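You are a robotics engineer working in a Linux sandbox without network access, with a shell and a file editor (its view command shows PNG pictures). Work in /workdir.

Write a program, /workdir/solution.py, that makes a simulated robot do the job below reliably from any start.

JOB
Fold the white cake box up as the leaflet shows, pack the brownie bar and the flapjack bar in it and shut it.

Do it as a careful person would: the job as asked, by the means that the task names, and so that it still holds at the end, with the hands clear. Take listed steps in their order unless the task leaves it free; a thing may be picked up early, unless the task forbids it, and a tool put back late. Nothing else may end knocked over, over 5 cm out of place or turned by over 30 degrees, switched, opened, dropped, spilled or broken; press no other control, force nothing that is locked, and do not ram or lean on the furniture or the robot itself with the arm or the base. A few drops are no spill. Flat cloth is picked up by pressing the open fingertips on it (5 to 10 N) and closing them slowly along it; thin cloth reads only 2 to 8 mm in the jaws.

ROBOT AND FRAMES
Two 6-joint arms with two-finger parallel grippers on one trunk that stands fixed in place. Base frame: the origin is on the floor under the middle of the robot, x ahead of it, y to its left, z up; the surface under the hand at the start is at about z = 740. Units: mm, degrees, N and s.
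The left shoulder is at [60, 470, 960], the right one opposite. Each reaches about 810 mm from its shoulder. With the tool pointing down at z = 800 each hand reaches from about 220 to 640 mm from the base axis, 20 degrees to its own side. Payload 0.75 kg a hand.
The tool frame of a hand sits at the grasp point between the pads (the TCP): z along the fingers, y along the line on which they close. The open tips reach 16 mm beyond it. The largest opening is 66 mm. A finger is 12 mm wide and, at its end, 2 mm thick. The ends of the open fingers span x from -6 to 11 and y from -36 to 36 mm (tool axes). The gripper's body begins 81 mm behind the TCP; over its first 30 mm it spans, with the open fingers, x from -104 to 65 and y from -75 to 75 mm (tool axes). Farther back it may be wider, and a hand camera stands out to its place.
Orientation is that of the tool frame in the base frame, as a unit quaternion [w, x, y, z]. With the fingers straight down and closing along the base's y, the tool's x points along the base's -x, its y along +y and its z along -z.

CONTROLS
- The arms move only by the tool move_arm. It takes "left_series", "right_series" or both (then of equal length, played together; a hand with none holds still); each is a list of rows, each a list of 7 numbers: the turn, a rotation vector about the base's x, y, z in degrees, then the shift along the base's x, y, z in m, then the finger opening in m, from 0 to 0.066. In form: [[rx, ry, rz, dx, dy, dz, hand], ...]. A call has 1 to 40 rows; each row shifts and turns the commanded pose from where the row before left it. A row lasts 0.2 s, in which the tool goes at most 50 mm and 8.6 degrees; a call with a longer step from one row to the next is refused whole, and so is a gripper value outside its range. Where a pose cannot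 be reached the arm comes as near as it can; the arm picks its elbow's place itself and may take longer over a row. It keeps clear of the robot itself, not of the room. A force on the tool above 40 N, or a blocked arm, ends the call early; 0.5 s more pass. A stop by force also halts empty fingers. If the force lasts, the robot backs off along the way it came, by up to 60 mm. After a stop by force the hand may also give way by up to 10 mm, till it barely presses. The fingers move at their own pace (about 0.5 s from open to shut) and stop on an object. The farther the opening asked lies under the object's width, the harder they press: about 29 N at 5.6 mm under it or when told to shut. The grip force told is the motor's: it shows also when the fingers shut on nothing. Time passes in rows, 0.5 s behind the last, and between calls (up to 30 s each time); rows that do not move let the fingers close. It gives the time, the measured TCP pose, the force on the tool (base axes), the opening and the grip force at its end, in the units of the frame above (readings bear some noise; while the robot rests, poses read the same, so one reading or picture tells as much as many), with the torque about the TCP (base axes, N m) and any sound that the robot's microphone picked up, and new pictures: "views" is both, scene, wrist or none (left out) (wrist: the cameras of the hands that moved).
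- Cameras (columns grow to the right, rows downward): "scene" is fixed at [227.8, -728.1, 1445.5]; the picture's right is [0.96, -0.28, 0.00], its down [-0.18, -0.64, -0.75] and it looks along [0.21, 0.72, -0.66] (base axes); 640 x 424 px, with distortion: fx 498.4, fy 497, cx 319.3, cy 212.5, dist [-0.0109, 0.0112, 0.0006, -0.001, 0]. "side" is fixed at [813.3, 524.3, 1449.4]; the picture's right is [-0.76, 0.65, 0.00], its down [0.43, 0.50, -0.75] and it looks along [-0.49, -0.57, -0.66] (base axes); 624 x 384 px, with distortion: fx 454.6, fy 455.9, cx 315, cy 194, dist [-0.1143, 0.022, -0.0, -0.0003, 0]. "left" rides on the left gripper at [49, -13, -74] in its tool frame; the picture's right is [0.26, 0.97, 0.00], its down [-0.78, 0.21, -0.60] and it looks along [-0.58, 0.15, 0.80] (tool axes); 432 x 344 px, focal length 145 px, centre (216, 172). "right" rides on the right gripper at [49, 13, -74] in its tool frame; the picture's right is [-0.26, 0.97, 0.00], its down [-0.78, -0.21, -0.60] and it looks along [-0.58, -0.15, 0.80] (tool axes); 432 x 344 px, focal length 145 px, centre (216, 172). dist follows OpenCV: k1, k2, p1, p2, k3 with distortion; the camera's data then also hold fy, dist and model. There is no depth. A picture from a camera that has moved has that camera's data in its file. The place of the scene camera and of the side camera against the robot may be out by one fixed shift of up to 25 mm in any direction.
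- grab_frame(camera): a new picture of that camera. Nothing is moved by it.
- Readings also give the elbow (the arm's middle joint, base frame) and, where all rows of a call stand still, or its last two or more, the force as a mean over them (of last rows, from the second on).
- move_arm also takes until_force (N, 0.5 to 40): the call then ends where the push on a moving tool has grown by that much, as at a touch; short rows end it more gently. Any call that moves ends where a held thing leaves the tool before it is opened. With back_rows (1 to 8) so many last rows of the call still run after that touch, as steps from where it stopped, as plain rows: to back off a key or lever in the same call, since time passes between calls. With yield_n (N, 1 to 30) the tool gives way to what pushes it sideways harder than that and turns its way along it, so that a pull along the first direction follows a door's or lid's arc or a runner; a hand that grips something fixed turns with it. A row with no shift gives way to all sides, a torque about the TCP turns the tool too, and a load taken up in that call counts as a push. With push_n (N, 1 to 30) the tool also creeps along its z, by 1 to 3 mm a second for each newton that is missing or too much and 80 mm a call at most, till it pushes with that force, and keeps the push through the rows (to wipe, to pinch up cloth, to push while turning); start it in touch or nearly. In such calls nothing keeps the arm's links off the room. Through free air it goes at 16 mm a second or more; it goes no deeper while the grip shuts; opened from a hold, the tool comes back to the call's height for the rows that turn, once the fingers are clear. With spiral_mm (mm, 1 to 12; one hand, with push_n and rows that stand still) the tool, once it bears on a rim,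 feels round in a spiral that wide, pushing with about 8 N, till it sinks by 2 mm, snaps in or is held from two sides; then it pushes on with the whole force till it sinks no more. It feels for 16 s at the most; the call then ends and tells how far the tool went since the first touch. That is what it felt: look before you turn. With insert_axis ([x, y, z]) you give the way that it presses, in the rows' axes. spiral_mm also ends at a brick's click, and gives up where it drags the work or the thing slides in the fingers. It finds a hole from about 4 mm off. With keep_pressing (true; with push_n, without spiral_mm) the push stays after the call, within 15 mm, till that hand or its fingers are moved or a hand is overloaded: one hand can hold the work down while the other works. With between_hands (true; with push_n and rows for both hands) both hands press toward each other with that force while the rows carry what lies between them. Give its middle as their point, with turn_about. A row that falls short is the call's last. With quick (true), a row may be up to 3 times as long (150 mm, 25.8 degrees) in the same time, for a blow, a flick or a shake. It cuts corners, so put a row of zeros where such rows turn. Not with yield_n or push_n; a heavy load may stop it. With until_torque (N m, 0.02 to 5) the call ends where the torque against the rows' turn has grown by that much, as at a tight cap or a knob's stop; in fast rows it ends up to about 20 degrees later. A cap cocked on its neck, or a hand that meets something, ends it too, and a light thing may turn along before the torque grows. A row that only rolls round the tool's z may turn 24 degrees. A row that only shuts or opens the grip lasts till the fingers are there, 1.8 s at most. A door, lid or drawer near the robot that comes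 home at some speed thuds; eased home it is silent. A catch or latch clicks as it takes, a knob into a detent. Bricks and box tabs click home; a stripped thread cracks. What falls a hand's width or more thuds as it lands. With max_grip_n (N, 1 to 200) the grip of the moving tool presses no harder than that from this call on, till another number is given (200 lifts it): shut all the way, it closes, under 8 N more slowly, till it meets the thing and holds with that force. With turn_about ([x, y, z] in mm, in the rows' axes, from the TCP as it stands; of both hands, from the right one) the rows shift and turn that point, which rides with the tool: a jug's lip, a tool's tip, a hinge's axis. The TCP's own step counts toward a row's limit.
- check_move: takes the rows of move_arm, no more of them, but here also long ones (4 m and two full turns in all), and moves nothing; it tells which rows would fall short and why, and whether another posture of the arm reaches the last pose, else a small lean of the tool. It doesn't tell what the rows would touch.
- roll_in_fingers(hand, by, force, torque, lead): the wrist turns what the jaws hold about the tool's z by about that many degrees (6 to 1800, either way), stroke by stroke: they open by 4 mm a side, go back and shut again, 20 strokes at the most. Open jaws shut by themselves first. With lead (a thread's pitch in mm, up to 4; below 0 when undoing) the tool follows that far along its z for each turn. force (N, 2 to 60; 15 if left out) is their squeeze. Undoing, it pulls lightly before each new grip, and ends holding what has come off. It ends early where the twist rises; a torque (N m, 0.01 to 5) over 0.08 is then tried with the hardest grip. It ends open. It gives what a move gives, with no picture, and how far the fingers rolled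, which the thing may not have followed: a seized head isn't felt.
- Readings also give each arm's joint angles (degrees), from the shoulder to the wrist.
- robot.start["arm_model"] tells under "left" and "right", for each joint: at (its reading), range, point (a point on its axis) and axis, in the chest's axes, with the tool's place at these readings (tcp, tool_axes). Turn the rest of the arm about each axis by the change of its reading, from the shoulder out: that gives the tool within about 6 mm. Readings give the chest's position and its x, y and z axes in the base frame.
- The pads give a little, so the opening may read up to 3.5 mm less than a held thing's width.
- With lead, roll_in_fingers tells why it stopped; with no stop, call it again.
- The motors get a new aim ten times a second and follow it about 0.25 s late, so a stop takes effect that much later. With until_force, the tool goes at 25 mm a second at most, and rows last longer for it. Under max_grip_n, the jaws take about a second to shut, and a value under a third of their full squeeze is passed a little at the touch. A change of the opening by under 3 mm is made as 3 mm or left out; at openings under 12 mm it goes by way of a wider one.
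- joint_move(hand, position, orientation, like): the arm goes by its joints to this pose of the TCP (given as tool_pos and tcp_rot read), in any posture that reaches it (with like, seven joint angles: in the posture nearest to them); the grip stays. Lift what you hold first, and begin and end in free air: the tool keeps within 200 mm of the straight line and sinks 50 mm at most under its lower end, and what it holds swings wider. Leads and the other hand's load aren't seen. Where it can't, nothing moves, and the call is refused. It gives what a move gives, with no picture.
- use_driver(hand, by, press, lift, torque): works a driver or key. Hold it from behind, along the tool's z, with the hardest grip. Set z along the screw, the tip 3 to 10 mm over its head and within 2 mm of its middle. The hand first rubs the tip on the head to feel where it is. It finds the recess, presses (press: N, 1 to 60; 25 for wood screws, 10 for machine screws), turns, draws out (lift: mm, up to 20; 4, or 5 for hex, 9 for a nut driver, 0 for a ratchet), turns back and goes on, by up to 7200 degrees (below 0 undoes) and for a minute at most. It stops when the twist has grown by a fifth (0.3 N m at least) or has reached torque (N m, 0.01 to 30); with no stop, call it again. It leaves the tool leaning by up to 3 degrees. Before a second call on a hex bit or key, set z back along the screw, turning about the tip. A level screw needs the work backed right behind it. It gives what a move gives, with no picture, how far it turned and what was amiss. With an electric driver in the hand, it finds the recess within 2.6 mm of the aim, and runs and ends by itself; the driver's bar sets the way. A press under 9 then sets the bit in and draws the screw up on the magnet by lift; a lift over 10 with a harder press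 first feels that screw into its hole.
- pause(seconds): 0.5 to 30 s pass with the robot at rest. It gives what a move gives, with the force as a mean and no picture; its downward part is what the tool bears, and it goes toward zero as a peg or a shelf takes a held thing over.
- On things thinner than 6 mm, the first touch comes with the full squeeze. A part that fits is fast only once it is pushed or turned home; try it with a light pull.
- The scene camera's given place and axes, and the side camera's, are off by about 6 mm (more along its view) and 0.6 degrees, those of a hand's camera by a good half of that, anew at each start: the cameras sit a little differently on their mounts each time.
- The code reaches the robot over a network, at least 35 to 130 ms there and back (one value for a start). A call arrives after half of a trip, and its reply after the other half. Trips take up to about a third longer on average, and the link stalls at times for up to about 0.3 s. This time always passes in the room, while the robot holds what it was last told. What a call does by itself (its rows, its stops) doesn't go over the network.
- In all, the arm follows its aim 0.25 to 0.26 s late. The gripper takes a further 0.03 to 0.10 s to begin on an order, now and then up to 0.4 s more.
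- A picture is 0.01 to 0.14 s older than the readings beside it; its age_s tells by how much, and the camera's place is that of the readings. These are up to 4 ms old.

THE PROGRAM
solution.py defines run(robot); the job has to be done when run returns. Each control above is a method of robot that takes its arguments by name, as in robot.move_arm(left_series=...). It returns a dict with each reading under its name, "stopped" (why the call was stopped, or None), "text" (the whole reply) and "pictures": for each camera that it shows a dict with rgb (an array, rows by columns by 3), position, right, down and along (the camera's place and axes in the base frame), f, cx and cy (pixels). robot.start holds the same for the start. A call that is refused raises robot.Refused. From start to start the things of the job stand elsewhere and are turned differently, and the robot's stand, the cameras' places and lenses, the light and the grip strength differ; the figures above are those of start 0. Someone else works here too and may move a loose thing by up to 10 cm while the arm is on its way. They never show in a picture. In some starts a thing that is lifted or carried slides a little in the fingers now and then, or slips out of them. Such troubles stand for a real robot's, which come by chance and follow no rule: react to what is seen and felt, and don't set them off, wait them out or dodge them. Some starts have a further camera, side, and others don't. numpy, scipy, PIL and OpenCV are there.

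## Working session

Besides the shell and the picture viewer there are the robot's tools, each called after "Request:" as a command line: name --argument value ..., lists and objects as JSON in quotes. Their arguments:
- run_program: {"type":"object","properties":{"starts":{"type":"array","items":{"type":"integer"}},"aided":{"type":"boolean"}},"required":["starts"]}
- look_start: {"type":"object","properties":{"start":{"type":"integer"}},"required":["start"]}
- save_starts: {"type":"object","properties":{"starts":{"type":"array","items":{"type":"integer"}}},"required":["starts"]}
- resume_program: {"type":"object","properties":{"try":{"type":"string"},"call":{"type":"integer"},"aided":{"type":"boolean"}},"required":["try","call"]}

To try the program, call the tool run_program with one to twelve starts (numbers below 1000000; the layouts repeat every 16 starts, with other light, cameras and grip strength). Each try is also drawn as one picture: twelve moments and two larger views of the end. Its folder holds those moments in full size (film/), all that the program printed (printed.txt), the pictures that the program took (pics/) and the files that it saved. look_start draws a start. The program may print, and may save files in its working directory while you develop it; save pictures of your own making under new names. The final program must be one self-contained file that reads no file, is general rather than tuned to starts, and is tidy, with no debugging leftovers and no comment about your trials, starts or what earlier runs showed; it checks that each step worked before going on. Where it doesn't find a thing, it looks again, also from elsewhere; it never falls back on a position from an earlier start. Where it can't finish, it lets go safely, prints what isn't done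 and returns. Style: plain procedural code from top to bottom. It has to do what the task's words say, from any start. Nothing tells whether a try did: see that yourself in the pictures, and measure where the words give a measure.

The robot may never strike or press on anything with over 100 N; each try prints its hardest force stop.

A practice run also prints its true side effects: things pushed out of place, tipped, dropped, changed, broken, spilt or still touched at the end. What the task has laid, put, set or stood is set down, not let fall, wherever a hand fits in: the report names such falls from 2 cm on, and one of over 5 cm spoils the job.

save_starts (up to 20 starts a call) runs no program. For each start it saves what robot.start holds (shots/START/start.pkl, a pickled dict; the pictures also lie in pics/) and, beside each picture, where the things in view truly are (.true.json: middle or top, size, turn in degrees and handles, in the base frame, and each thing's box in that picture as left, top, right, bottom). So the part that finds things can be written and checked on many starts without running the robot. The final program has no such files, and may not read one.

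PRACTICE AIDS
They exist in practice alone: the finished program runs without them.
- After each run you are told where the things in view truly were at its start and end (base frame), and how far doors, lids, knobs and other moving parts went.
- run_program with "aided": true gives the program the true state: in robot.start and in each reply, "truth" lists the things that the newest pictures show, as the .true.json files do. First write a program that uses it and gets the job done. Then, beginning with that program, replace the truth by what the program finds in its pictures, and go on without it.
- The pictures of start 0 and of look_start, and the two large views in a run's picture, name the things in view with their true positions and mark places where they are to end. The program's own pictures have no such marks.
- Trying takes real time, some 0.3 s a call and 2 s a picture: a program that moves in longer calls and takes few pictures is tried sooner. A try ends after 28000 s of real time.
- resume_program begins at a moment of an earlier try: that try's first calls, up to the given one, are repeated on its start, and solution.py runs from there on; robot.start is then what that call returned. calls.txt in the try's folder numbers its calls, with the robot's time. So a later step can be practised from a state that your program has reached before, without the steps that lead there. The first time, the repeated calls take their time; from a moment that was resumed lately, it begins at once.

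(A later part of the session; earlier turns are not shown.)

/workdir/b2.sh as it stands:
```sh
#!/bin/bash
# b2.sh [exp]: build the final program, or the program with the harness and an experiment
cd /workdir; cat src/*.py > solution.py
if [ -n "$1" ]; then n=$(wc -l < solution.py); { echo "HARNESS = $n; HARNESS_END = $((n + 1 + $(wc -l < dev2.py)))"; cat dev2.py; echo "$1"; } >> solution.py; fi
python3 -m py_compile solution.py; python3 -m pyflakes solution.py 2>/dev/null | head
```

```bash
cd /workdir && cat src/2vis.py
```

```text
# ---------------------------------------------------------------- the blank

# Box frame: origin under the middle of the floor, Y toward the front wall, X across, Z up.
CARD = 3.0
BASE = (0.0, 0.0, 0.0)                      # the pose (x, y, yaw) whose frame is the base's, lifted to the table
BAR = np.array([46.0, 100.0, 18.0])
BAR_OUTLINE = np.array([(-23, -50, 0), (23, -50, 0), (23, 50, 0), (-23, 50, 0)], float)
BAR_END = np.array([(-23, 19), (23, 19), (23, 50), (-23, 50)], float)


def panels():
    """Each panel of the flat blank: its parent, the direction away from its hinge, and its corners from the hinge round."""
    def whole(*half):
        return list(half) + [(-x, y) for x, y in half[::-1]]

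    table = {"floor": (None, (0, 0), whole((81.5, -86.7), (81.5, 86.7))),
             "front": ("floor", (0, 1), whole((83.3, 86.7), (83.3, 139.7))),
             "top": ("front", (0, 1), whole((83.3, 139.7), (83.3, 146.3))),
             "inner": ("top", (0, 1), whole((79.2, 146.3), (76.1, 198.8), (62, 198.8), (62, 201.7),
                                            (28, 201.7), (28, 198.8))),
             "back": ("floor", (0, -1), whole((81.8, -86.7), (81.8, -139.7))),
             "lid": ("back", (0, -1), whole((77.1, -139.7), (77.1, -303))),
             "flap": ("lid", (0, -1), whole((72.7, -303), (60.7, -347.9)))}
    ear = np.array([(83, 83.2), (83, 143.6), (123, 143.6), (133.1, 123.5), (133.1, 83.2)])
    wing = np.array([(77.1, -145.5), (91.7, -150.7), (106.6, -166.6), (122.4, -195.2), (122.4, -278.9), (77.1, -296.6)])
    for side in (-1, 1):
        table["side", side] = "floor", (side, 0), np.array([(81.5, -84), (135, -84), (135, 84), (81.5, 84)]) * [side, 1]
        table["wing", side] = "lid", (side, 0), wing * [side, 1]
        for end in (-1, 1):
            table["ear", side, end] = ("side", side), (0, end), ear * [side, end]
    return {name: (parent, np.array([*outward, 0.0]), np.c_[corners, np.full(len(corners), CARD / 2)])
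            for name, (parent, outward, corners) in table.items()}


def border(corners, spacing=6.0):
    """Points round a panel, with the border's direction at each."""
    points, along = [], []
    for a, b in zip(corners, np.roll(corners, -1, 0)):
        length = np.linalg.norm(b - a)
        if length > 10:
            for t in np.linspace(2.5 / length, 1 - 2.5 / length, max(2, int(length / spacing))):
                points.append(a + t * (b - a))
                along.append((b - a) / length)
    return np.array(points), np.array(along)


PANELS = panels()
BORDERS = {name: border(corners) for name, (_, _, corners) in PANELS.items()}


def place_of(pose):
    """Origin and axes of something that lies on the table at (x, y, yaw in degrees)."""
    return np.array([pose[0], pose[1], TABLE]), turn([0, 0, np.radians(pose[2])])


def to_base(pose, points):
    origin, axes = place_of(pose)
    return origin + np.asarray(points, float) @ axes.T


def from_base(pose, points):
    origin, axes = place_of(pose)
    return (points - origin) @ axes


def folded(pose, folds):
    """Origin and axes that take each panel from the flat blank to its place, with the creases at these angles."""
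    places = {"floor": place_of(pose)}
    for name, (parent, outward, corners) in PANELS.items():
        if parent:
            origin, axes = places[parent]
            bent = axes @ turn(np.array([outward[1], -outward[0], 0]) * np.radians(folds.get(name, 0)))
            places[name] = origin + (axes - bent) @ corners[0], bent
    return places


# ---------------------------------------------------------------- cameras

def sort_pixels(camera, rgb):
    """Masks of table, card and bars.  White is what the camera's pictures have mostly shown as their brightest part."""
    soft = cv2.GaussianBlur(rgb, (0, 0), 1.2)
    light, tint, blue = soft.mean(2), *np.moveaxis(np.diff(np.log(soft + 4)), 2, 0)
    bright = light > np.percentile(light, 92)
    white = np.percentile(tint[bright], 30)
    whites = state[camera].setdefault("whites", [])
    whites.append((white, np.median(blue[bright & (np.abs(tint - white) < 0.05)])))
    tint, blue = (values - cast for values, cast in zip((tint, blue), np.median(whites, 0)))
    return {"table": (tint > 0.14) & (light > 25),
            "card": (np.abs(tint) < 0.08) & (light > 0.55 * np.percentile(light, 95)),
            "pale": (np.abs(tint) < 0.08) & (light > 0.36 * np.percentile(light, 95)),
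            "brownie": (tint < -0.15) & (blue > -0.3) & (light > 20),
            "flapjack": (tint < -0.06) & (blue < -0.4)}


def views_in(reply):
    """The pictures of a reply, each with its camera's data and its pixels sorted by colour."""
    views = []
    for name, picture in (reply.get("pictures") or {}).items():
        view = {key: picture[key] for key in ("f", "fy", "cx", "cy", "dist") if key in picture}
        place = np.array(picture["position"], float)
        axes = Rotation.from_matrix(np.column_stack([picture["right"], picture["down"], picture["along"]])).as_matrix()
        if name in HANDS:
            arm = state[name]
            p, R = forward(arm, arm["q"])[:2]
            place, axes = arm.setdefault("mount", (R.T @ (place - p), R.T @ axes))
            view["q"] = arm["q"].copy()
        else:
            state.setdefault(name, {"cal": np.zeros(6)})
        rgb = np.asarray(picture["rgb"], np.float32)
        view.update(name=name, place=place, axes=axes, rgb=rgb, red=cv2.GaussianBlur(rgb[..., 0], (0, 0), 0.6))
        view.update(sort_pixels(name, rgb))
        views.append(view)
    return views


def camera_pose(view, cal=None):
    cal = state[view["name"]]["cal"] if cal is None else cal
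    p, R = true_pose(state[view["name"]], view["q"], cal) if "q" in view else (np.zeros(3), np.eye(3))
    return p + R @ (view["place"] + cal[-6:-3]), R @ turn(np.radians(cal[-3:])) @ view["axes"]


def project(view, points, pose=None):
    """Pixel (column, row) of each point; far outside the picture for points behind the camera."""
    place, axes = pose or camera_pose(view)
    local = (points - place) @ axes
    x, y = (local[..., :2] / np.maximum(local[..., 2:], 1e-3)).T
    if "dist" in view:
        k1, k2, p1, p2, k3 = view["dist"]
        r = np.minimum(x * x + y * y, 1.5)
        gain = 1 + k1 * r + k2 * r ** 2 + k3 * r ** 3
        x, y = x * gain + 2 * p1 * x * y + p2 * (r + 2 * x * x), y * gain + p1 * (r + 2 * y * y) + 2 * p2 * x * y
    return np.array([view["f"] * x + view["cx"], view.get("fy", view["f"]) * y + view["cy"]]).T - 0.5


def sample(image, pixels, order=1):
    pixels = pixels.clip(-9, 3000)
    return map_coordinates(image, [pixels[..., 1], pixels[..., 0]], output=np.float32, order=order, cval=0)


def table_grid(middle, reach, cell):
    """Points on the table round (x, y), rows along x and columns along y."""
    x, y = np.meshgrid(*(np.arange(m - r, m + r, cell) for m, r in zip(middle, reach)), indexing="ij")
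    return np.dstack([x, y, np.full(x.shape, TABLE)])


def best_match(seen, grid, shapes, margin, yaws, handicap=0.0):
    """Score and pose (x, y, yaw) at which `seen` is highest inside the shapes and lowest round them."""
    cell = grid[1, 0, 0] - grid[0, 0, 0]
    reach = int((np.linalg.norm(np.vstack(shapes), axis=1).max() + margin) / cell) + 1
    seen = np.pad(seen.astype(np.float32), reach)
    disc = cv2.getStructuringElement(cv2.MORPH_ELLIPSE, (2 * int(margin / cell) + 1,) * 2)
    best = (-np.inf, None)
    for yaw in yaws:
        inside = np.zeros((2 * reach + 1, 2 * reach + 1), np.uint8)
        for shape in shapes:
            corners = shape @ place_of((0, 0, yaw))[1][:2, :2].T / cell + reach
            cv2.fillPoly(inside, [np.round(corners[:, ::-1] * 16).astype(np.int32)], 1, shift=4)
        around = cv2.dilate(inside, disc) - inside
        pattern = (inside / inside.sum() - around / around.sum()).astype(np.float32)
        score = cv2.matchTemplate(seen, pattern, cv2.TM_CCORR) - handicap
        spot = np.unravel_index(score.argmax(), score.shape)
        if score[spot] > best[0]:
            best = (score[spot], np.array([*grid[spot][:2], yaw]))
    return best


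def search_bar(views, name, near=None, floor=0.0):
    """Score (1 at best) and pose of a bar's two coloured ends; its length lies along the pose's Y.

    Where only one end shows, two poses fit alike, and the one near the expected place is taken."""
    def match(grid, yaws):
        seen, count = 0.0, 0.0
        for view in views:
            low, high = (project(view, grid + [0, 0, floor + height]) for height in (1, BAR[2] - 1))
            colour = np.minimum(sample(view[name], low), sample(view[name], high))
            other = np.maximum(*(sample(view["table"] | view["card"], pixels) for pixels in (low, high)))
            weight = view["f"] / np.linalg.norm(grid - camera_pose(view)[0], axis=2)
            seen, count = seen + colour * weight, count + np.maximum(colour, other) * weight
        handicap = 0.0 if near is None else 0.05 * (np.linalg.norm(grid[..., :2] - near[:2], axis=2) > 50)
        return best_match(seen / (count + 0.05), grid, [BAR_END, -BAR_END], 10, yaws, handicap)

    middle, reach = ((450, 0), (330, 560)) if near is None else (near[:2], (150, 150))
    rough = match(table_grid(middle, reach, 4.0), range(0, 180, 10))[1]
    return match(table_grid(rough[:2], (75, 75), 1.0), rough[2] + np.arange(-10, 10.1, 1.0))


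# ---------------------------------------------------------------- finding and measuring the box

def search_blank(views):
    """Score and rough pose of the flat blank: where its outline has card inside and table outside."""
    grid = table_grid((450, -100), (410, 700), 5.0)
    seen = sum(sample(view["card"] * 1.0 - view["table"], project(view, grid), 0) for view in views)
    shapes = [corners[:, :2] for _, _, corners in PANELS.values()]
    return best_match(np.clip(seen, -1.5, 1.5), grid, shapes, 25, range(-80, 81, 4))


def silhouette(view, places, camera):
    """The pixels that the box covers."""
    mask = np.zeros(view["red"].shape, np.uint8)
    for name, (origin, axes) in places.items():
        corners = PANELS[name][2]
        ring = np.linspace(corners, np.roll(corners, -1, 0), 8, axis=1).reshape(-1, 3) @ axes.T + origin
        pixels = project(view, ring, camera).clip(-4000, 4000)
        cv2.fillPoly(mask, [np.round(pixels * 16).astype(np.int32)], 1, shift=4)
    return cv2.morphologyEx(mask, cv2.MORPH_CLOSE, np.ones((3, 3), np.uint8))


def find_edges(view, places, reach):
    """The points of the panels' outline that show as card against table within `reach` pixels, and where they show."""
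    camera, edges = camera_pose(view), []
    covered = silhouette(view, places, camera)
    steps = np.arange(-reach - 4, reach + 4.01, 0.5)
    for name in PANELS:
        (origin, axes), (flat, along) = places[name], BORDERS[name]
        flat = flat + [0, 0, np.sign((camera[0] - origin) @ axes[:, 2] - CARD / 2)]
        pixels = project(view, origin + flat @ axes.T, camera)
        normal = (project(view, origin + (flat + along) @ axes.T, camera) - pixels)[:, ::-1] * [-1, 1]
        normal /= np.linalg.norm(normal, axis=1)[:, None] + 1e-9
        normal *= (sample(covered, pixels - 3.5 * normal, 0) - sample(covered, pixels + 3.5 * normal, 0))[:, None]
        line = pixels[:, None] + steps[None, :, None] * normal[:, None]
        red = sample(view["red"], line)
        fitting = sample(view["table"], line[:, 16:], 0) * sample(view["card"], line[:, :-16], 0)
        drop = (red[:, 7:-9] - red[:, 9:-7]) * fitting
        k = drop.argmax(1).clip(1, drop.shape[1] - 2)
        a, b, c = (drop[np.arange(len(k)), k + i] for i in (-1, 0, 1))
        found = (b > 8) & (a > 0) & (c > 0) & (b >= a) & (b >= c)
        offset = steps[k + 8] + 0.5 * np.clip(0.5 * (a - c) / np.minimum(a - 2 * b + c, -1e-6), -1, 1)
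        edges.append((name, flat[found], (pixels + offset[:, None] * normal)[found], normal[found]))
    return edges


def edge_errors(view, edges, places, cal):
    points = np.vstack([places[name][0] + flat @ places[name][1].T for name, flat, _, _ in edges])
    seen, normal = (np.vstack([edge[i] for edge in edges]) for i in (2, 3))
    return ((project(view, points, camera_pose(view, cal)) - seen) * normal).sum(1)


ARM_DOUBT = np.array([0.5, 0.5, 0.5, 2.5, 2.5, 2.5, 0.4, 0.4, 0.4, 5, 5, 3, 4, 4, 4, 0.7, 0.7, 0.7])
CAMERA_DOUBT = np.array([15, 15, 15, 0.7, 0.7, 0.7])


def fit_box(views, reaches, creases=(), calibrate=False):
    """Fit the box's pose and the angles of some creases, and if asked the errors of arms and cameras, to the pictures.

    Returns how many edge points of each picture agree with the fit."""
    def places_at(x):
        return folded(x[:3], {**state["folds"], **dict(zip(creases, x[3:]))})

    cameras = sorted({view["name"] for view in views}) if calibrate else []
    shape = 3 + len(creases)
    sizes = np.cumsum([shape] + [len(state[camera]["cal"]) for camera in cameras])
    slots = {camera: np.arange(sizes[i], sizes[i + 1]) for i, camera in enumerate(cameras)}
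    x = np.concatenate([state["box"], [state["folds"].get(name, 0) for name in creases]]
                       + [state[camera]["cal"] for camera in cameras])
    prior = np.concatenate([x[:shape], np.zeros(len(x) - shape)])
    doubt = np.concatenate([[30, 30, 10], [3] * len(creases)]
                           + [ARM_DOUBT if camera in HANDS else CAMERA_DOUBT for camera in cameras])
    for reach in reaches:
        scale = max(0.5, reach / 6)
        found = [find_edges(view, places_at(x), reach) for view in views]
        for _ in range(3):
            H, g, agreeing = np.diag(1.0 / doubt ** 2), (x - prior) / doubt ** 2, []
            trials = [places_at(y) for y in x[:shape] + 0.01 * np.eye(shape + 1, shape, -1)]
            for view, edges in zip(views, found):
                cal, slot = (x[slots[view["name"]]], slots[view["name"]]) if calibrate else (None, np.arange(0))
                errors = np.array([edge_errors(view, edges, places, cal) for places in trials]
                                  + [edge_errors(view, edges, trials[0], cal + step) for step in 0.01 * np.eye(len(slot))])
                e, J, slot = errors[0], (errors[1:] - errors[0]).T / 0.01, np.r_[0:shape, slot]
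                weight = 1 / (1 + (e / scale) ** 2) / max(1.0, scale) ** 2
                H[np.ix_(slot, slot)] += J.T @ (J * weight[:, None])
                g[slot] += J.T @ (e * weight)
                agreeing.append(int((np.abs(e) < 1.5).sum()))
            x = x - np.linalg.solve(H, g)
        state["box"] = x[:3]
        state["folds"].update(zip(creases, x[3:shape]))
        for camera in cameras:
            state[camera]["cal"] = x[slots[camera]]
    return np.array(agreeing)


def cover_of(views, poses):
    """For each pose of the box, as it is folded now, the shares of it that fall on card and on bare table."""
    points = []
    for name, (origin, axes) in folded(BASE, state["folds"]).items():
        rim = BORDERS[name][0][::3]
        inward = PANELS[name][2].mean(0) - rim
        points.append(origin + (rim + 6 * inward / np.linalg.norm(inward, axis=1)[:, None]) @ axes.T)
    points = np.vstack(points)
    placed = np.array([points @ place_of(pose)[1].T + [*pose[:2], 0] for pose in poses])
    pixels = [project(view, placed) for view in views]
    return [np.mean([sample(view[kind], spots, 0).mean(1) for view, spots in zip(views, pixels)], 0)
            for kind in ("pale", "table")]


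def search_box(views):
    """The pose, within a good hand's width of the last, at which the box covers the most card and the least table."""
    pose = state["box"]
    for steps in ((20, 20, 6), (4, 4, 1.2)):
        poses = pose + np.array(list(itertools.product(range(-7, 8), repeat=3))) * steps
        card, table = cover_of(views, poses)
        pose = poses[np.argmax(card - 5 * table)]
    return pose


def read_creases(views, creases):
    """Set a chain of creases to the angles at which their panels cover the most card and the least bare table."""
    moving = {creases[0]}
    for panel, (parent, _, _) in PANELS.items():
        if parent in moving:
            moving.add(panel)
    options = list(itertools.product(*(range(0, 121, 30 if name in ("top", "inner") else 6) for name in creases)))
    trials = [folded(state["box"], {**state["folds"], **dict(zip(creases, angles))}) for angles in options]
    scores = -3.0 * np.abs(np.array(options) - [state["folds"].get(name, 0) for name in creases]).sum(1)
    for view in views:
        camera = camera_pose(view)
        still = silhouette(view, {panel: trials[0][panel] for panel in PANELS if panel not in moving}, camera)
        evidence = (view["pale"] * over_table(view, camera) - view["table"] * 1.0) * (1 - cv2.dilate(still, np.ones((5, 5))))
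        origin, axes = trials[0][creases[0]]
        pixel = np.linalg.norm(origin + axes @ PANELS[creases[0]][2].mean(0) - camera[0]) / view["f"]
        scores += [pixel ** 2 * (evidence * silhouette(view, {panel: places[panel] for panel in moving}, camera)).sum()
                   for places in trials]
    state["folds"].update(zip(creases, options[scores.argmax()]))


def read_ear(view, name):
    """The angle at which an ear's top edge lies along a thin brown line, as the card's cut edges show; 0 if none does."""
    rgb = cv2.GaussianBlur(view["rgb"], (0, 0), 0.7)
    rgb /= np.median(rgb[view["card"]], 0) if view["card"].any() else 255
    brown = cv2.morphologyEx(np.maximum(rgb[..., 0] - rgb[..., 2], 0), cv2.MORPH_TOPHAT, np.ones((9, 9)))
    near = np.exp(-(cv2.distanceTransform((brown < 0.06).astype(np.uint8), cv2.DIST_L2, 3) / 3) ** 2)
    corners = PANELS[name][2]
    edge = np.vstack([np.linspace(corners[4], corners[3], 9)[2:], np.linspace(corners[3], corners[2], 5)[1:]])
    best = (0.45, 0)
    for angle in range(-45, 121, 5):
        origin, axes = folded(state["box"], {**state["folds"], name: angle})[name]
        for shift in itertools.product(range(-6, 7, 2), range(-6, 7, 2), [0]):
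            best = max(best, (sample(near, project(view, origin + shift + edge @ axes.T)).mean(), angle))
    return best[1]


# ---------------------------------------------------------------- the table

TABLE_GRID = table_grid((450, -50), (400, 750), 5.0)


def map_table(views, covered):
    """Keep how far each point is from the nearest one that isn't bare table; the covered outlines count as bare."""
    votes = sum(sample(view["table"] * 1.0 - view["pale"], project(view, TABLE_GRID), 0) for view in views)
    bare = (votes > 0).astype(np.uint8)
    for outline in covered:
        corners = np.round((outline[:, :2] - TABLE_GRID[0, 0, :2])[:, ::-1] / 5).astype(np.int32)
        cv2.polylines(cv2.fillPoly(bare, [corners], 1), [corners], True, 1, 5)
    bare = cv2.morphologyEx(cv2.morphologyEx(bare, cv2.MORPH_CLOSE, np.ones((5, 5))), cv2.MORPH_OPEN, np.ones((5, 5)))
    state["room"] = 5 * (cv2.distanceTransform(bare, cv2.DIST_L2, 5) - cv2.distanceTransform(1 - bare, cv2.DIST_L2, 5))


def room_at(points):
    """Distance from these points to the end of the bare table, below zero beyond it."""
    return sample(state["room"], (points[..., :2] - TABLE_GRID[0, 0, :2])[..., ::-1] / 5)


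def over_table(view, camera):
    """The pixels that would show bare table if the box were gone."""
    rows, columns = np.indices(view["red"].shape)
    rays = np.dstack([columns - view["cx"], rows - view["cy"], np.full(rows.shape, view["f"])]) @ camera[1].T
    return 1.0 * (room_at(camera[0] + rays * (TABLE - camera[0][2]) / np.minimum(rays[..., 2:], -1e-3)) > 15)
```

```bash
cd /workdir && ./b2.sh && awk 'length>125{print FILENAME": "FNR": "length}' solution.py; wc -l solution.py; grep -n -e 'open(' -e pickle -e truth -e 'import ' solution.py; tail -12 solution.py
```

```text
1554 solution.py
3:import contextlib
4:import itertools
6:import numpy as np
7:import cv2
8:from scipy.ndimage import map_coordinates
9:from scipy.spatial.transform import Rotation
                find_box_again()
    return False


def run(robot):
    set_up(robot)
    for index, (_, steps) in enumerate(JOB):
        if not all(carry_out(*step) for step in steps):
            back_off()
            print("Not done: " + ", ".join(part for part, _ in JOB[index:]) + ".")
            return
    print("The box is folded, packed and shut.")
```

Request:
run_program --starts '[1000,1001,1002,1003,1004,1005,1006,1007,1008,1009,1010,1011]' --aided false

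```text
start 1000: the program ran to its end; ended at 1151 s after 569 calls; force stops 0; side effects: none; picture: runs/149_start1000/film.png
truly, at the start (base frame, mm): white cake box middle [388.0, -192.0, 741.0], turned -165.0 degrees; brownie bar middle [341.0, 130.0, 749.0], turned 17.0 degrees; white cake box inside top [388.0, -193.0, 743.0], turned -165.0 degrees; flapjack bar middle [462.0, 174.0, 749.0], turned 159.0 degrees; white cake box right side middle [283.0, -219.0, 741.0], turned to -0.0 degrees (shut 90.0, open 0.0); white cake box front wall middle [359.0, -82.0, 741.0], turned to -0.0 degrees (shut 90.0, open 0.0); white cake box back wall middle [416.0, -301.0, 741.0], turned to -0.0 degrees (shut 90.0, open 0.0); white cake box left side middle [493.0, -164.0, 741.0], turned to -0.0 degrees (shut 90.0, open 0.0); white cake box right front ear middle [255.0, -110.0, 741.0], turned to -0.0 degrees (shut 90.0, open 0.0); white cake box right back ear middle [312.0, -328.0, 741.0], turned to 0.0 degrees (shut 90.0, open 0.0); white cake box wall top middle [352.0, -53.0, 741.0], turned to -0.0 degrees (shut 90.0, open 0.0); white cake box inner wall middle [344.0, -25.0, 741.0], turned to -0.0 degrees (shut 90.0, open 0.0); white cake box left front ear middle [464.0, -56.0, 741.0], turned to -0.0 degrees (shut 90.0, open 0.0); white cake box left back ear middle [521.0, -273.0, 741.0], turned to 0.0 degrees (shut 90.0, open 0.0); white cake box lid middle [444.0, -406.0, 741.0], turned to 0.0 degrees (shut 90.0, open 0.0); white cake box right lid wing middle [350.0, -434.0, 741.0], turned to 0.0 degrees (shut 90.0, open 0.0)
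truly, at the end (base frame, mm): white cake box middle [390.0, 108.0, 741.0], turned 180.0 degrees; brownie bar middle [395.0, 128.0, 752.0], turned 90.0 degrees; white cake box wall top middle [390.0, 191.0, 795.0], turned to 90.4 degrees (shut 90.0, open 0.0); white cake box right front ear middle [338.0, 191.0, 768.0], turned to 89.6 degrees (shut 90.0, open 0.0); white cake box front wall middle [390.0, 194.0, 768.0], turned to 89.5 degrees (shut 90.0, open 0.0); white cake box lid flap middle [390.0, 183.0, 775.0], turned to 88.3 degrees (shut 90.0, open 0.0); white cake box inner wall middle [390.0, 187.0, 768.0], turned to 88.9 degrees (shut 90.0, open 0.0); white cake box left front ear middle [442.0, 191.0, 767.0], turned to 89.6 degrees (shut 90.0, open 0.0); white cake box lid middle [390.0, 101.0, 796.0], turned to 91.4 degrees (shut 90.0, open 0.0); white cake box right lid wing middle [315.0, 105.0, 775.0], turned to 94.2 degrees (shut 90.0, open 0.0); white cake box right side middle [309.0, 108.0, 768.0], turned to 90.5 degrees (shut 90.0, open 0.0); white cake box left lid wing middle [467.0, 104.0, 775.0], turned to 90.0 degrees (shut 90.0, open 0.0); white cake box left side middle [471.0, 108.0, 768.0], turned to 91.3 degrees (shut 90.0, open 0.0); white cake box right back ear middle [338.0, 26.0, 768.0], turned to 92.7 degrees (shut 90.0, open 0.0); white cake box back wall middle [390.0, 20.0, 768.0], turned to 87.8 degrees (shut 90.0, open 0.0); white cake box left back ear middle [442.0, 26.0, 767.0], turned to 93.0 degrees (shut 90.0, open 0.0)
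truly, parts that move: white cake box right side turns from 90 (shut) to 0 (open) degrees: -0 at the start, -0 to 158.8 on the way, 90.5 at the end; white cake box front wall turns from 90 (shut) to 0 (open) degrees: -0 at the start, -0.1 to 90.5 on the way, 89.5 at the end; white cake box back wall turns from 90 (shut) to 0 (open) degrees: -0 at the start, -1.6 to 90.6 on the way, 87.8 at the end; white cake box left side turns from 90 (shut) to 0 (open) degrees: -0 at the start, -0 to 158.6 on the way, 91.3 at the end; white cake box right front ear turns from 90 (shut) to 0 (open) degrees: -0 at the start, -71.6 to 146.7 on the way, 89.6 at the end; white cake box right back ear turns from 90 (shut) to 0 (open) degrees: 0 at the start, -71.5 to 156.5 on the way, 92.7 at the end; white cake box wall top turns from 90 (shut) to 0 (open) degrees: -0 at the start, -0 to 96.8 on the way, 90.4 at the end; white cake box inner wall turns from 90 (shut) to 0 (open) degrees: -0 at the start, -0 to 111.8 on the way, 88.9 at the end
The box is folded, packed and shut.

start 1001: the program ran to its end; ended at 1230 s after 618 calls; force stops 1, the hardest at 40 N; side effects: none; picture: runs/149_start1001/film.png
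truly, at the start (base frame, mm): white cake box middle [292.0, -20.0, 741.0], turned -151.0 degrees; brownie bar middle [293.0, 217.0, 749.0], turned 57.0 degrees; white cake box inside top [293.0, -21.0, 743.0], turned -151.0 degrees; flapjack bar middle [421.0, 199.0, 749.0], turned 5.0 degrees; white cake box back wall middle [348.0, -119.0, 741.0], turned to -0.0 degrees (shut 90.0, open 0.0); white cake box left back ear middle [441.0, -65.0, 741.0], turned to 0.0 degrees (shut 90.0, open 0.0); white cake box left side middle [386.0, 33.0, 741.0], turned to -0.0 degrees (shut 90.0, open 0.0); white cake box right back ear middle [253.0, -171.0, 741.0], turned to 0.0 degrees (shut 90.0, open 0.0); white cake box right side middle [198.0, -73.0, 741.0], turned to -0.0 degrees (shut 90.0, open 0.0); white cake box lid middle [401.0, -213.0, 741.0], turned to 0.0 degrees (shut 90.0, open 0.0); white cake box left lid wing middle [487.0, -167.0, 741.0], turned to 0.0 degrees (shut 90.0, open 0.0); white cake box front wall middle [236.0, 79.0, 741.0], turned to -0.0 degrees (shut 90.0, open 0.0); white cake box left front ear middle [330.0, 131.0, 741.0], turned to -0.0 degrees (shut 90.0, open 0.0); white cake box right lid wing middle [317.0, -264.0, 741.0], turned to 0.0 degrees (shut 90.0, open 0.0); white cake box wall top middle [221.0, 105.0, 741.0], turned to -0.0 degrees (shut 90.0, open 0.0); white cake box right front ear middle [142.0, 25.0, 741.0], turned to -0.0 degrees (shut 90.0, open 0.0)
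truly, at the end (base frame, mm): white cake box middle [405.0, 102.0, 741.0], turned 179.0 degrees; brownie bar middle [402.0, 118.0, 752.0], turned 90.0 degrees; white cake box inside top [405.0, 101.0, 743.0], turned 179.0 degrees; flapjack bar middle [406.0, 59.0, 752.0], turned -90.0 degrees; white cake box wall top middle [407.0, 186.0, 794.0], turned to 92.0 degrees (shut 90.0, open 0.0); white cake box front wall middle [407.0, 189.0, 768.0], turned to 89.5 degrees (shut 90.0, open 0.0); white cake box lid flap middle [407.0, 178.0, 775.0], turned to 88.5 degrees (shut 90.0, open 0.0); white cake box inner wall middle [407.0, 182.0, 768.0], turned to 87.2 degrees (shut 90.0, open 0.0); white cake box left front ear middle [458.0, 185.0, 767.0], turned to 89.6 degrees (shut 90.0, open 0.0); white cake box lid middle [405.0, 95.0, 796.0], turned to 91.2 degrees (shut 90.0, open 0.0); white cake box right lid wing middle [329.0, 100.0, 775.0], turned to 92.7 degrees (shut 90.0, open 0.0); white cake box right side middle [324.0, 104.0, 768.0], turned to 89.8 degrees (shut 90.0, open 0.0); white cake box left lid wing middle [481.0, 98.0, 775.0], turned to 94.1 degrees (shut 90.0, open 0.0); white cake box left side middle [486.0, 101.0, 768.0], turned to 91.4 degrees (shut 90.0, open 0.0); leaflet middle [675.0, -229.0, 873.0], turned -99.0 degrees; white cake box right back ear middle [352.0, 21.0, 768.0], turned to 92.4 degrees (shut 90.0, open 0.0)
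truly, parts that move: white cake box back wall turns from 90 (shut) to 0 (open) degrees: -0 at the start, -1.7 to 90.6 on the way, 87.9 at the end; white cake box left back ear turns from 90 (shut) to 0 (open) degrees: 0 at the start, -73.2 to 162.4 on the way, 94.1 at the end; white cake box left side turns from 90 (shut) to 0 (open) degrees: -0 at the start, -0 to 159.4 on the way, 91.4 at the end; white cake box right back ear turns from 90 (shut) to 0 (open) degrees: 0 at the start, -65.8 to 156.5 on the way, 92.4 at the end; white cake box right side turns from 90 (shut) to 0 (open) degrees: -0 at the start, -0 to 157 on the way, 89.8 at the end; white cake box lid turns from 90 (shut) to 0 (open) degrees: 0 at the start, -0.6 to 91.2 on the way, 91.2 at the end; white cake box left lid wing turns from 90 (shut) to 0 (open) degrees: 0 at the start, 0 to 158.7 on the way, 94.1 at the end; white cake box front wall turns from 90 (shut) to 0 (open) degrees: -0 at the start, -0.1 to 90.5 on the way, 89.5 at the end
Cut short: stopped in row 2 (right hand): the force on the tool passed its limit at 40 N (the readings are from after the stop); the commanded pose is now the measured one
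The box is folded, packed and shut.

start 1002: the program ran to its end; ended at 1142 s after 557 calls; force stops 0; side effects: none; picture: runs/149_start1002/film.png
truly, at the start (base frame, mm): white cake box middle [425.0, -81.0, 741.0], turned 176.0 degrees; brownie bar middle [322.0, 174.0, 749.0], turned -9.0 degrees; white cake box inside top [425.0, -83.0, 743.0], turned 176.0 degrees; flapjack bar middle [457.0, 212.0, 749.0], turned -56.0 degrees; white cake box right side middle [317.0, -73.0, 741.0], turned to -0.0 degrees (shut 90.0, open 0.0); white cake box right back ear middle [309.0, -185.0, 741.0], turned to 0.0 degrees (shut 90.0, open 0.0); white cake box right front ear middle [326.0, 39.0, 741.0], turned to -0.0 degrees (shut 90.0, open 0.0); white cake box back wall middle [417.0, -194.0, 741.0], turned to -0.0 degrees (shut 90.0, open 0.0); white cake box front wall middle [434.0, 32.0, 741.0], turned to -0.0 degrees (shut 90.0, open 0.0); white cake box wall top middle [436.0, 61.0, 741.0], turned to -0.0 degrees (shut 90.0, open 0.0); white cake box left side middle [533.0, -90.0, 741.0], turned to -0.0 degrees (shut 90.0, open 0.0); white cake box inner wall middle [439.0, 91.0, 741.0], turned to -0.0 degrees (shut 90.0, open 0.0); white cake box right lid wing middle [311.0, -298.0, 741.0], turned to 0.0 degrees (shut 90.0, open 0.0); white cake box left back ear middle [524.0, -202.0, 741.0], turned to 0.0 degrees (shut 90.0, open 0.0); white cake box lid middle [408.0, -302.0, 741.0], turned to 0.0 degrees (shut 90.0, open 0.0); white cake box left front ear middle [542.0, 23.0, 741.0], turned to -0.0 degrees (shut 90.0, open 0.0)
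truly, at the end (base frame, mm): white cake box middle [394.0, 104.0, 741.0], turned 180.0 degrees; brownie bar middle [393.0, 123.0, 752.0], turned 90.0 degrees; white cake box wall top middle [395.0, 187.0, 794.0], turned to 93.0 degrees (shut 90.0, open 0.0); white cake box right front ear middle [343.0, 187.0, 768.0], turned to 89.6 degrees (shut 90.0, open 0.0); white cake box front wall middle [395.0, 191.0, 768.0], turned to 89.5 degrees (shut 90.0, open 0.0); white cake box inner wall middle [395.0, 184.0, 768.0], turned to 87.4 degrees (shut 90.0, open 0.0); white cake box lid flap middle [395.0, 179.0, 772.0], turned to 86.3 degrees (shut 90.0, open 0.0); white cake box left front ear middle [447.0, 187.0, 768.0], turned to 89.6 degrees (shut 90.0, open 0.0); white cake box lid middle [394.0, 97.0, 794.0], turned to 92.4 degrees (shut 90.0, open 0.0); white cake box right lid wing middle [319.0, 100.0, 774.0], turned to 94.5 degrees (shut 90.0, open 0.0); white cake box right side middle [313.0, 104.0, 768.0], turned to 90.9 degrees (shut 90.0, open 0.0); white cake box left lid wing middle [471.0, 100.0, 774.0], turned to 90.6 degrees (shut 90.0, open 0.0); white cake box left side middle [476.0, 103.0, 768.0], turned to 90.0 degrees (shut 90.0, open 0.0); white cake box right back ear middle [342.0, 22.0, 768.0], turned to 91.6 degrees (shut 90.0, open 0.0); white cake box back wall middle [394.0, 16.0, 768.0], turned to 87.8 degrees (shut 90.0, open 0.0); white cake box left back ear middle [446.0, 21.0, 768.0], turned to 91.0 degrees (shut 90.0, open 0.0)
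truly, parts that move: white cake box right side turns from 90 (shut) to 0 (open) degrees: -0 at the start, -0 to 156.5 on the way, 90.9 at the end; white cake box right back ear turns from 90 (shut) to 0 (open) degrees: 0 at the start, -64 to 159.5 on the way, 91.6 at the end; white cake box right front ear turns from 90 (shut) to 0 (open) degrees: -0 at the start, -64.1 to 149 on the way, 89.6 at the end; white cake box back wall turns from 90 (shut) to 0 (open) degrees: -0 at the start, -1.7 to 90.6 on the way, 87.8 at the end; white cake box front wall turns from 90 (shut) to 0 (open) degrees: -0 at the start, -0.1 to 90.5 on the way, 89.5 at the end; white cake box wall top turns from 90 (shut) to 0 (open) degrees: -0 at the start, -0.1 to 96.7 on the way, 93 at the end; white cake box left side turns from 90 (shut) to 0 (open) degrees: -0 at the start, -0 to 157.6 on the way, 90 at the end; white cake box inner wall turns from 90 (shut) to 0 (open) degrees: -0 at the start, -0 to 113.1 on the way, 87.4 at the end
The box is folded, packed and shut.

start 1003: the program ran to its end; ended at 1151 s after 579 calls; force stops 0; side effects: none; picture: runs/149_start1003/film.png
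truly, at the start (base frame, mm): white cake box middle [358.0, -59.0, 741.0], turned 158.0 degrees; brownie bar middle [312.0, 265.0, 749.0], turned 131.0 degrees; white cake box inside top [358.0, -61.0, 743.0], turned 158.0 degrees; flapjack bar middle [596.0, 224.0, 749.0], turned 161.0 degrees; white cake box right side middle [258.0, -18.0, 741.0], turned to -0.0 degrees (shut 90.0, open 0.0); white cake box front wall middle [402.0, 45.0, 741.0], turned to -0.0 degrees (shut 90.0, open 0.0); white cake box back wall middle [315.0, -164.0, 741.0], turned to -0.0 degrees (shut 90.0, open 0.0); white cake box left side middle [459.0, -101.0, 741.0], turned to -0.0 degrees (shut 90.0, open 0.0); white cake box wall top middle [413.0, 73.0, 741.0], turned to -0.0 degrees (shut 90.0, open 0.0); white cake box right front ear middle [301.0, 86.0, 741.0], turned to -0.0 degrees (shut 90.0, open 0.0); white cake box right back ear middle [216.0, -122.0, 741.0], turned to 0.0 degrees (shut 90.0, open 0.0); white cake box left front ear middle [501.0, 3.0, 741.0], turned to -0.0 degrees (shut 90.0, open 0.0); white cake box left back ear middle [416.0, -205.0, 741.0], turned to 0.0 degrees (shut 90.0, open 0.0); white cake box inner wall middle [424.0, 100.0, 741.0], turned to -0.0 degrees (shut 90.0, open 0.0); white cake box lid middle [274.0, -264.0, 741.0], turned to -0.0 degrees (shut 90.0, open 0.0); white cake box right lid wing middle [183.0, -230.0, 741.0], turned to 0.0 degrees (shut 90.0, open 0.0)
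truly, at the end (base frame, mm): white cake box middle [395.0, 115.0, 741.0], turned -180.0 degrees; brownie bar middle [393.0, 138.0, 752.0], turned 91.0 degrees; white cake box inside top [395.0, 113.0, 743.0], turned -180.0 degrees; flapjack bar middle [391.0, 73.0, 752.0], turned 91.0 degrees; white cake box wall top middle [394.0, 199.0, 794.0], turned to 93.7 degrees (shut 90.0, open 0.0); white cake box right front ear middle [342.0, 198.0, 768.0], turned to 89.6 degrees (shut 90.0, open 0.0); white cake box front wall middle [394.0, 202.0, 768.0], turned to 89.5 degrees (shut 90.0, open 0.0); white cake box inner wall middle [394.0, 195.0, 768.0], turned to 85.6 degrees (shut 90.0, open 0.0); white cake box lid flap middle [394.0, 190.0, 772.0], turned to 87.6 degrees (shut 90.0, open 0.0); white cake box left front ear middle [447.0, 199.0, 768.0], turned to 89.6 degrees (shut 90.0, open 0.0); white cake box lid middle [395.0, 108.0, 794.0], turned to 92.2 degrees (shut 90.0, open 0.0); white cake box right lid wing middle [320.0, 111.0, 774.0], turned to 94.7 degrees (shut 90.0, open 0.0); white cake box right side middle [313.0, 115.0, 768.0], turned to 89.9 degrees (shut 90.0, open 0.0); white cake box left lid wing middle [469.0, 112.0, 774.0], turned to 97.4 degrees (shut 90.0, open 0.0); white cake box left side middle [476.0, 116.0, 768.0], turned to 89.8 degrees (shut 90.0, open 0.0); white cake box right back ear middle [343.0, 33.0, 768.0], turned to 92.7 degrees (shut 90.0, open 0.0)
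truly, parts that move: white cake box right side turns from 90 (shut) to 0 (open) degrees: -0 at the start, -0 to 154.4 on the way, 89.9 at the end; white cake box front wall turns from 90 (shut) to 0 (open) degrees: -0 at the start, -0.1 to 90.5 on the way, 89.5 at the end; white cake box back wall turns from 90 (shut) to 0 (open) degrees: -0 at the start, -1.6 to 90.6 on the way, 87.9 at the end; white cake box left side turns from 90 (shut) to 0 (open) degrees: -0 at the start, -0 to 159 on the way, 89.8 at the end; white cake box wall top turns from 90 (shut) to 0 (open) degrees: -0 at the start, -0 to 96.3 on the way, 93.7 at the end; white cake box right front ear turns from 90 (shut) to 0 (open) degrees: -0 at the start, -57.2 to 151.8 on the way, 89.6 at the end; white cake box right back ear turns from 90 (shut) to 0 (open) degrees: 0 at the start, -57.1 to 158.7 on the way, 92.7 at the end; white cake box left front ear turns from 90 (shut) to 0 (open) degrees: -0 at the start, -72 to 147.9 on the way, 89.6 at the end
The box is folded, packed and shut.

start 1004: the program ran to its end; ended at 1173 s after 575 calls; force stops 0; side effects: none; picture: runs/149_start1004/film.png
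truly, at the start (base frame, mm): white cake box middle [343.0, -166.0, 741.0], turned 160.0 degrees; brownie bar middle [322.0, 100.0, 749.0], turned -9.0 degrees; white cake box inside top [342.0, -167.0, 743.0], turned 160.0 degrees; flapjack bar middle [525.0, 177.0, 749.0], turned 114.0 degrees; white cake box right front ear middle [280.0, -23.0, 741.0], turned to -0.0 degrees (shut 90.0, open 0.0); white cake box inner wall middle [402.0, -3.0, 741.0], turned to -0.0 degrees (shut 90.0, open 0.0); white cake box back wall middle [304.0, -272.0, 741.0], turned to -0.0 degrees (shut 90.0, open 0.0); white cake box right side middle [241.0, -129.0, 741.0], turned to -0.0 degrees (shut 90.0, open 0.0); white cake box wall top middle [392.0, -31.0, 741.0], turned to -0.0 degrees (shut 90.0, open 0.0); white cake box front wall middle [382.0, -59.0, 741.0], turned to -0.0 degrees (shut 90.0, open 0.0); white cake box right back ear middle [203.0, -234.0, 741.0], turned to 0.0 degrees (shut 90.0, open 0.0); white cake box left side middle [445.0, -203.0, 741.0], turned to -0.0 degrees (shut 90.0, open 0.0); white cake box left back ear middle [406.0, -308.0, 741.0], turned to 0.0 degrees (shut 90.0, open 0.0); white cake box lid middle [267.0, -374.0, 741.0], turned to 0.0 degrees (shut 90.0, open 0.0); white cake box right lid wing middle [174.0, -343.0, 741.0], turned to 0.0 degrees (shut 90.0, open 0.0); white cake box left front ear middle [483.0, -97.0, 741.0], turned to -0.0 degrees (shut 90.0, open 0.0)
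truly, at the end (base frame, mm): white cake box middle [396.0, 104.0, 741.0], turned 178.0 degrees; brownie bar middle [396.0, 126.0, 752.0], turned 89.0 degrees; white cake box inside top [396.0, 102.0, 743.0], turned 178.0 degrees; flapjack bar middle [395.0, 62.0, 752.0], turned 88.0 degrees; white cake box wall top middle [399.0, 187.0, 794.0], turned to 92.9 degrees (shut 90.0, open 0.0); white cake box right front ear middle [347.0, 189.0, 768.0], turned to 89.6 degrees (shut 90.0, open 0.0); white cake box front wall middle [399.0, 190.0, 768.0], turned to 89.5 degrees (shut 90.0, open 0.0); white cake box inner wall middle [399.0, 184.0, 768.0], turned to 87.5 degrees (shut 90.0, open 0.0); white cake box lid flap middle [398.0, 179.0, 770.0], turned to 85.2 degrees (shut 90.0, open 0.0); white cake box left front ear middle [450.0, 185.0, 767.0], turned to 89.6 degrees (shut 90.0, open 0.0); white cake box lid middle [396.0, 97.0, 793.0], turned to 93.2 degrees (shut 90.0, open 0.0); white cake box right side middle [314.0, 106.0, 768.0], turned to 90.2 degrees (shut 90.0, open 0.0); white cake box right lid wing middle [321.0, 102.0, 773.0], turned to 95.6 degrees (shut 90.0, open 0.0); white cake box left lid wing middle [471.0, 97.0, 772.0], turned to 95.4 degrees (shut 90.0, open 0.0); white cake box left side middle [477.0, 101.0, 768.0], turned to 91.1 degrees (shut 90.0, open 0.0); white cake box right back ear middle [341.0, 22.0, 768.0], turned to 89.8 degrees (shut 90.0, open 0.0)
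truly, parts that move: white cake box right front ear turns from 90 (shut) to 0 (open) degrees: -0 at the start, -59 to 154.1 on the way, 89.6 at the end; white cake box inner wall turns from 90 (shut) to 0 (open) degrees: -0 at the start, -0 to 129.3 on the way, 87.5 at the end; white cake box back wall turns from 90 (shut) to 0 (open) degrees: -0 at the start, -1.5 to 90.6 on the way, 87.7 at the end; white cake box right side turns from 90 (shut) to 0 (open) degrees: -0 at the start, -0 to 154.9 on the way, 90.2 at the end; white cake box wall top turns from 90 (shut) to 0 (open) degrees: -0 at the start, -0.1 to 94.1 on the way, 92.9 at the end; white cake box front wall turns from 90 (shut) to 0 (open) degrees: -0 at the start, -0.1 to 90.6 on the way, 89.5 at the end; white cake box right back ear turns from 90 (shut) to 0 (open) degrees: 0 at the start, -59 to 157.7 on the way, 89.8 at the end; white cake box left side turns from 90 (shut) to 0 (open) degrees: -0 at the start, -0 to 158.5 on the way, 91.1 at the end
The box is folded, packed and shut.

start 1005: the program ran to its end; ended at 1163 s after 577 calls; force stops 0; side effects: none; picture: runs/149_start1005/film.png
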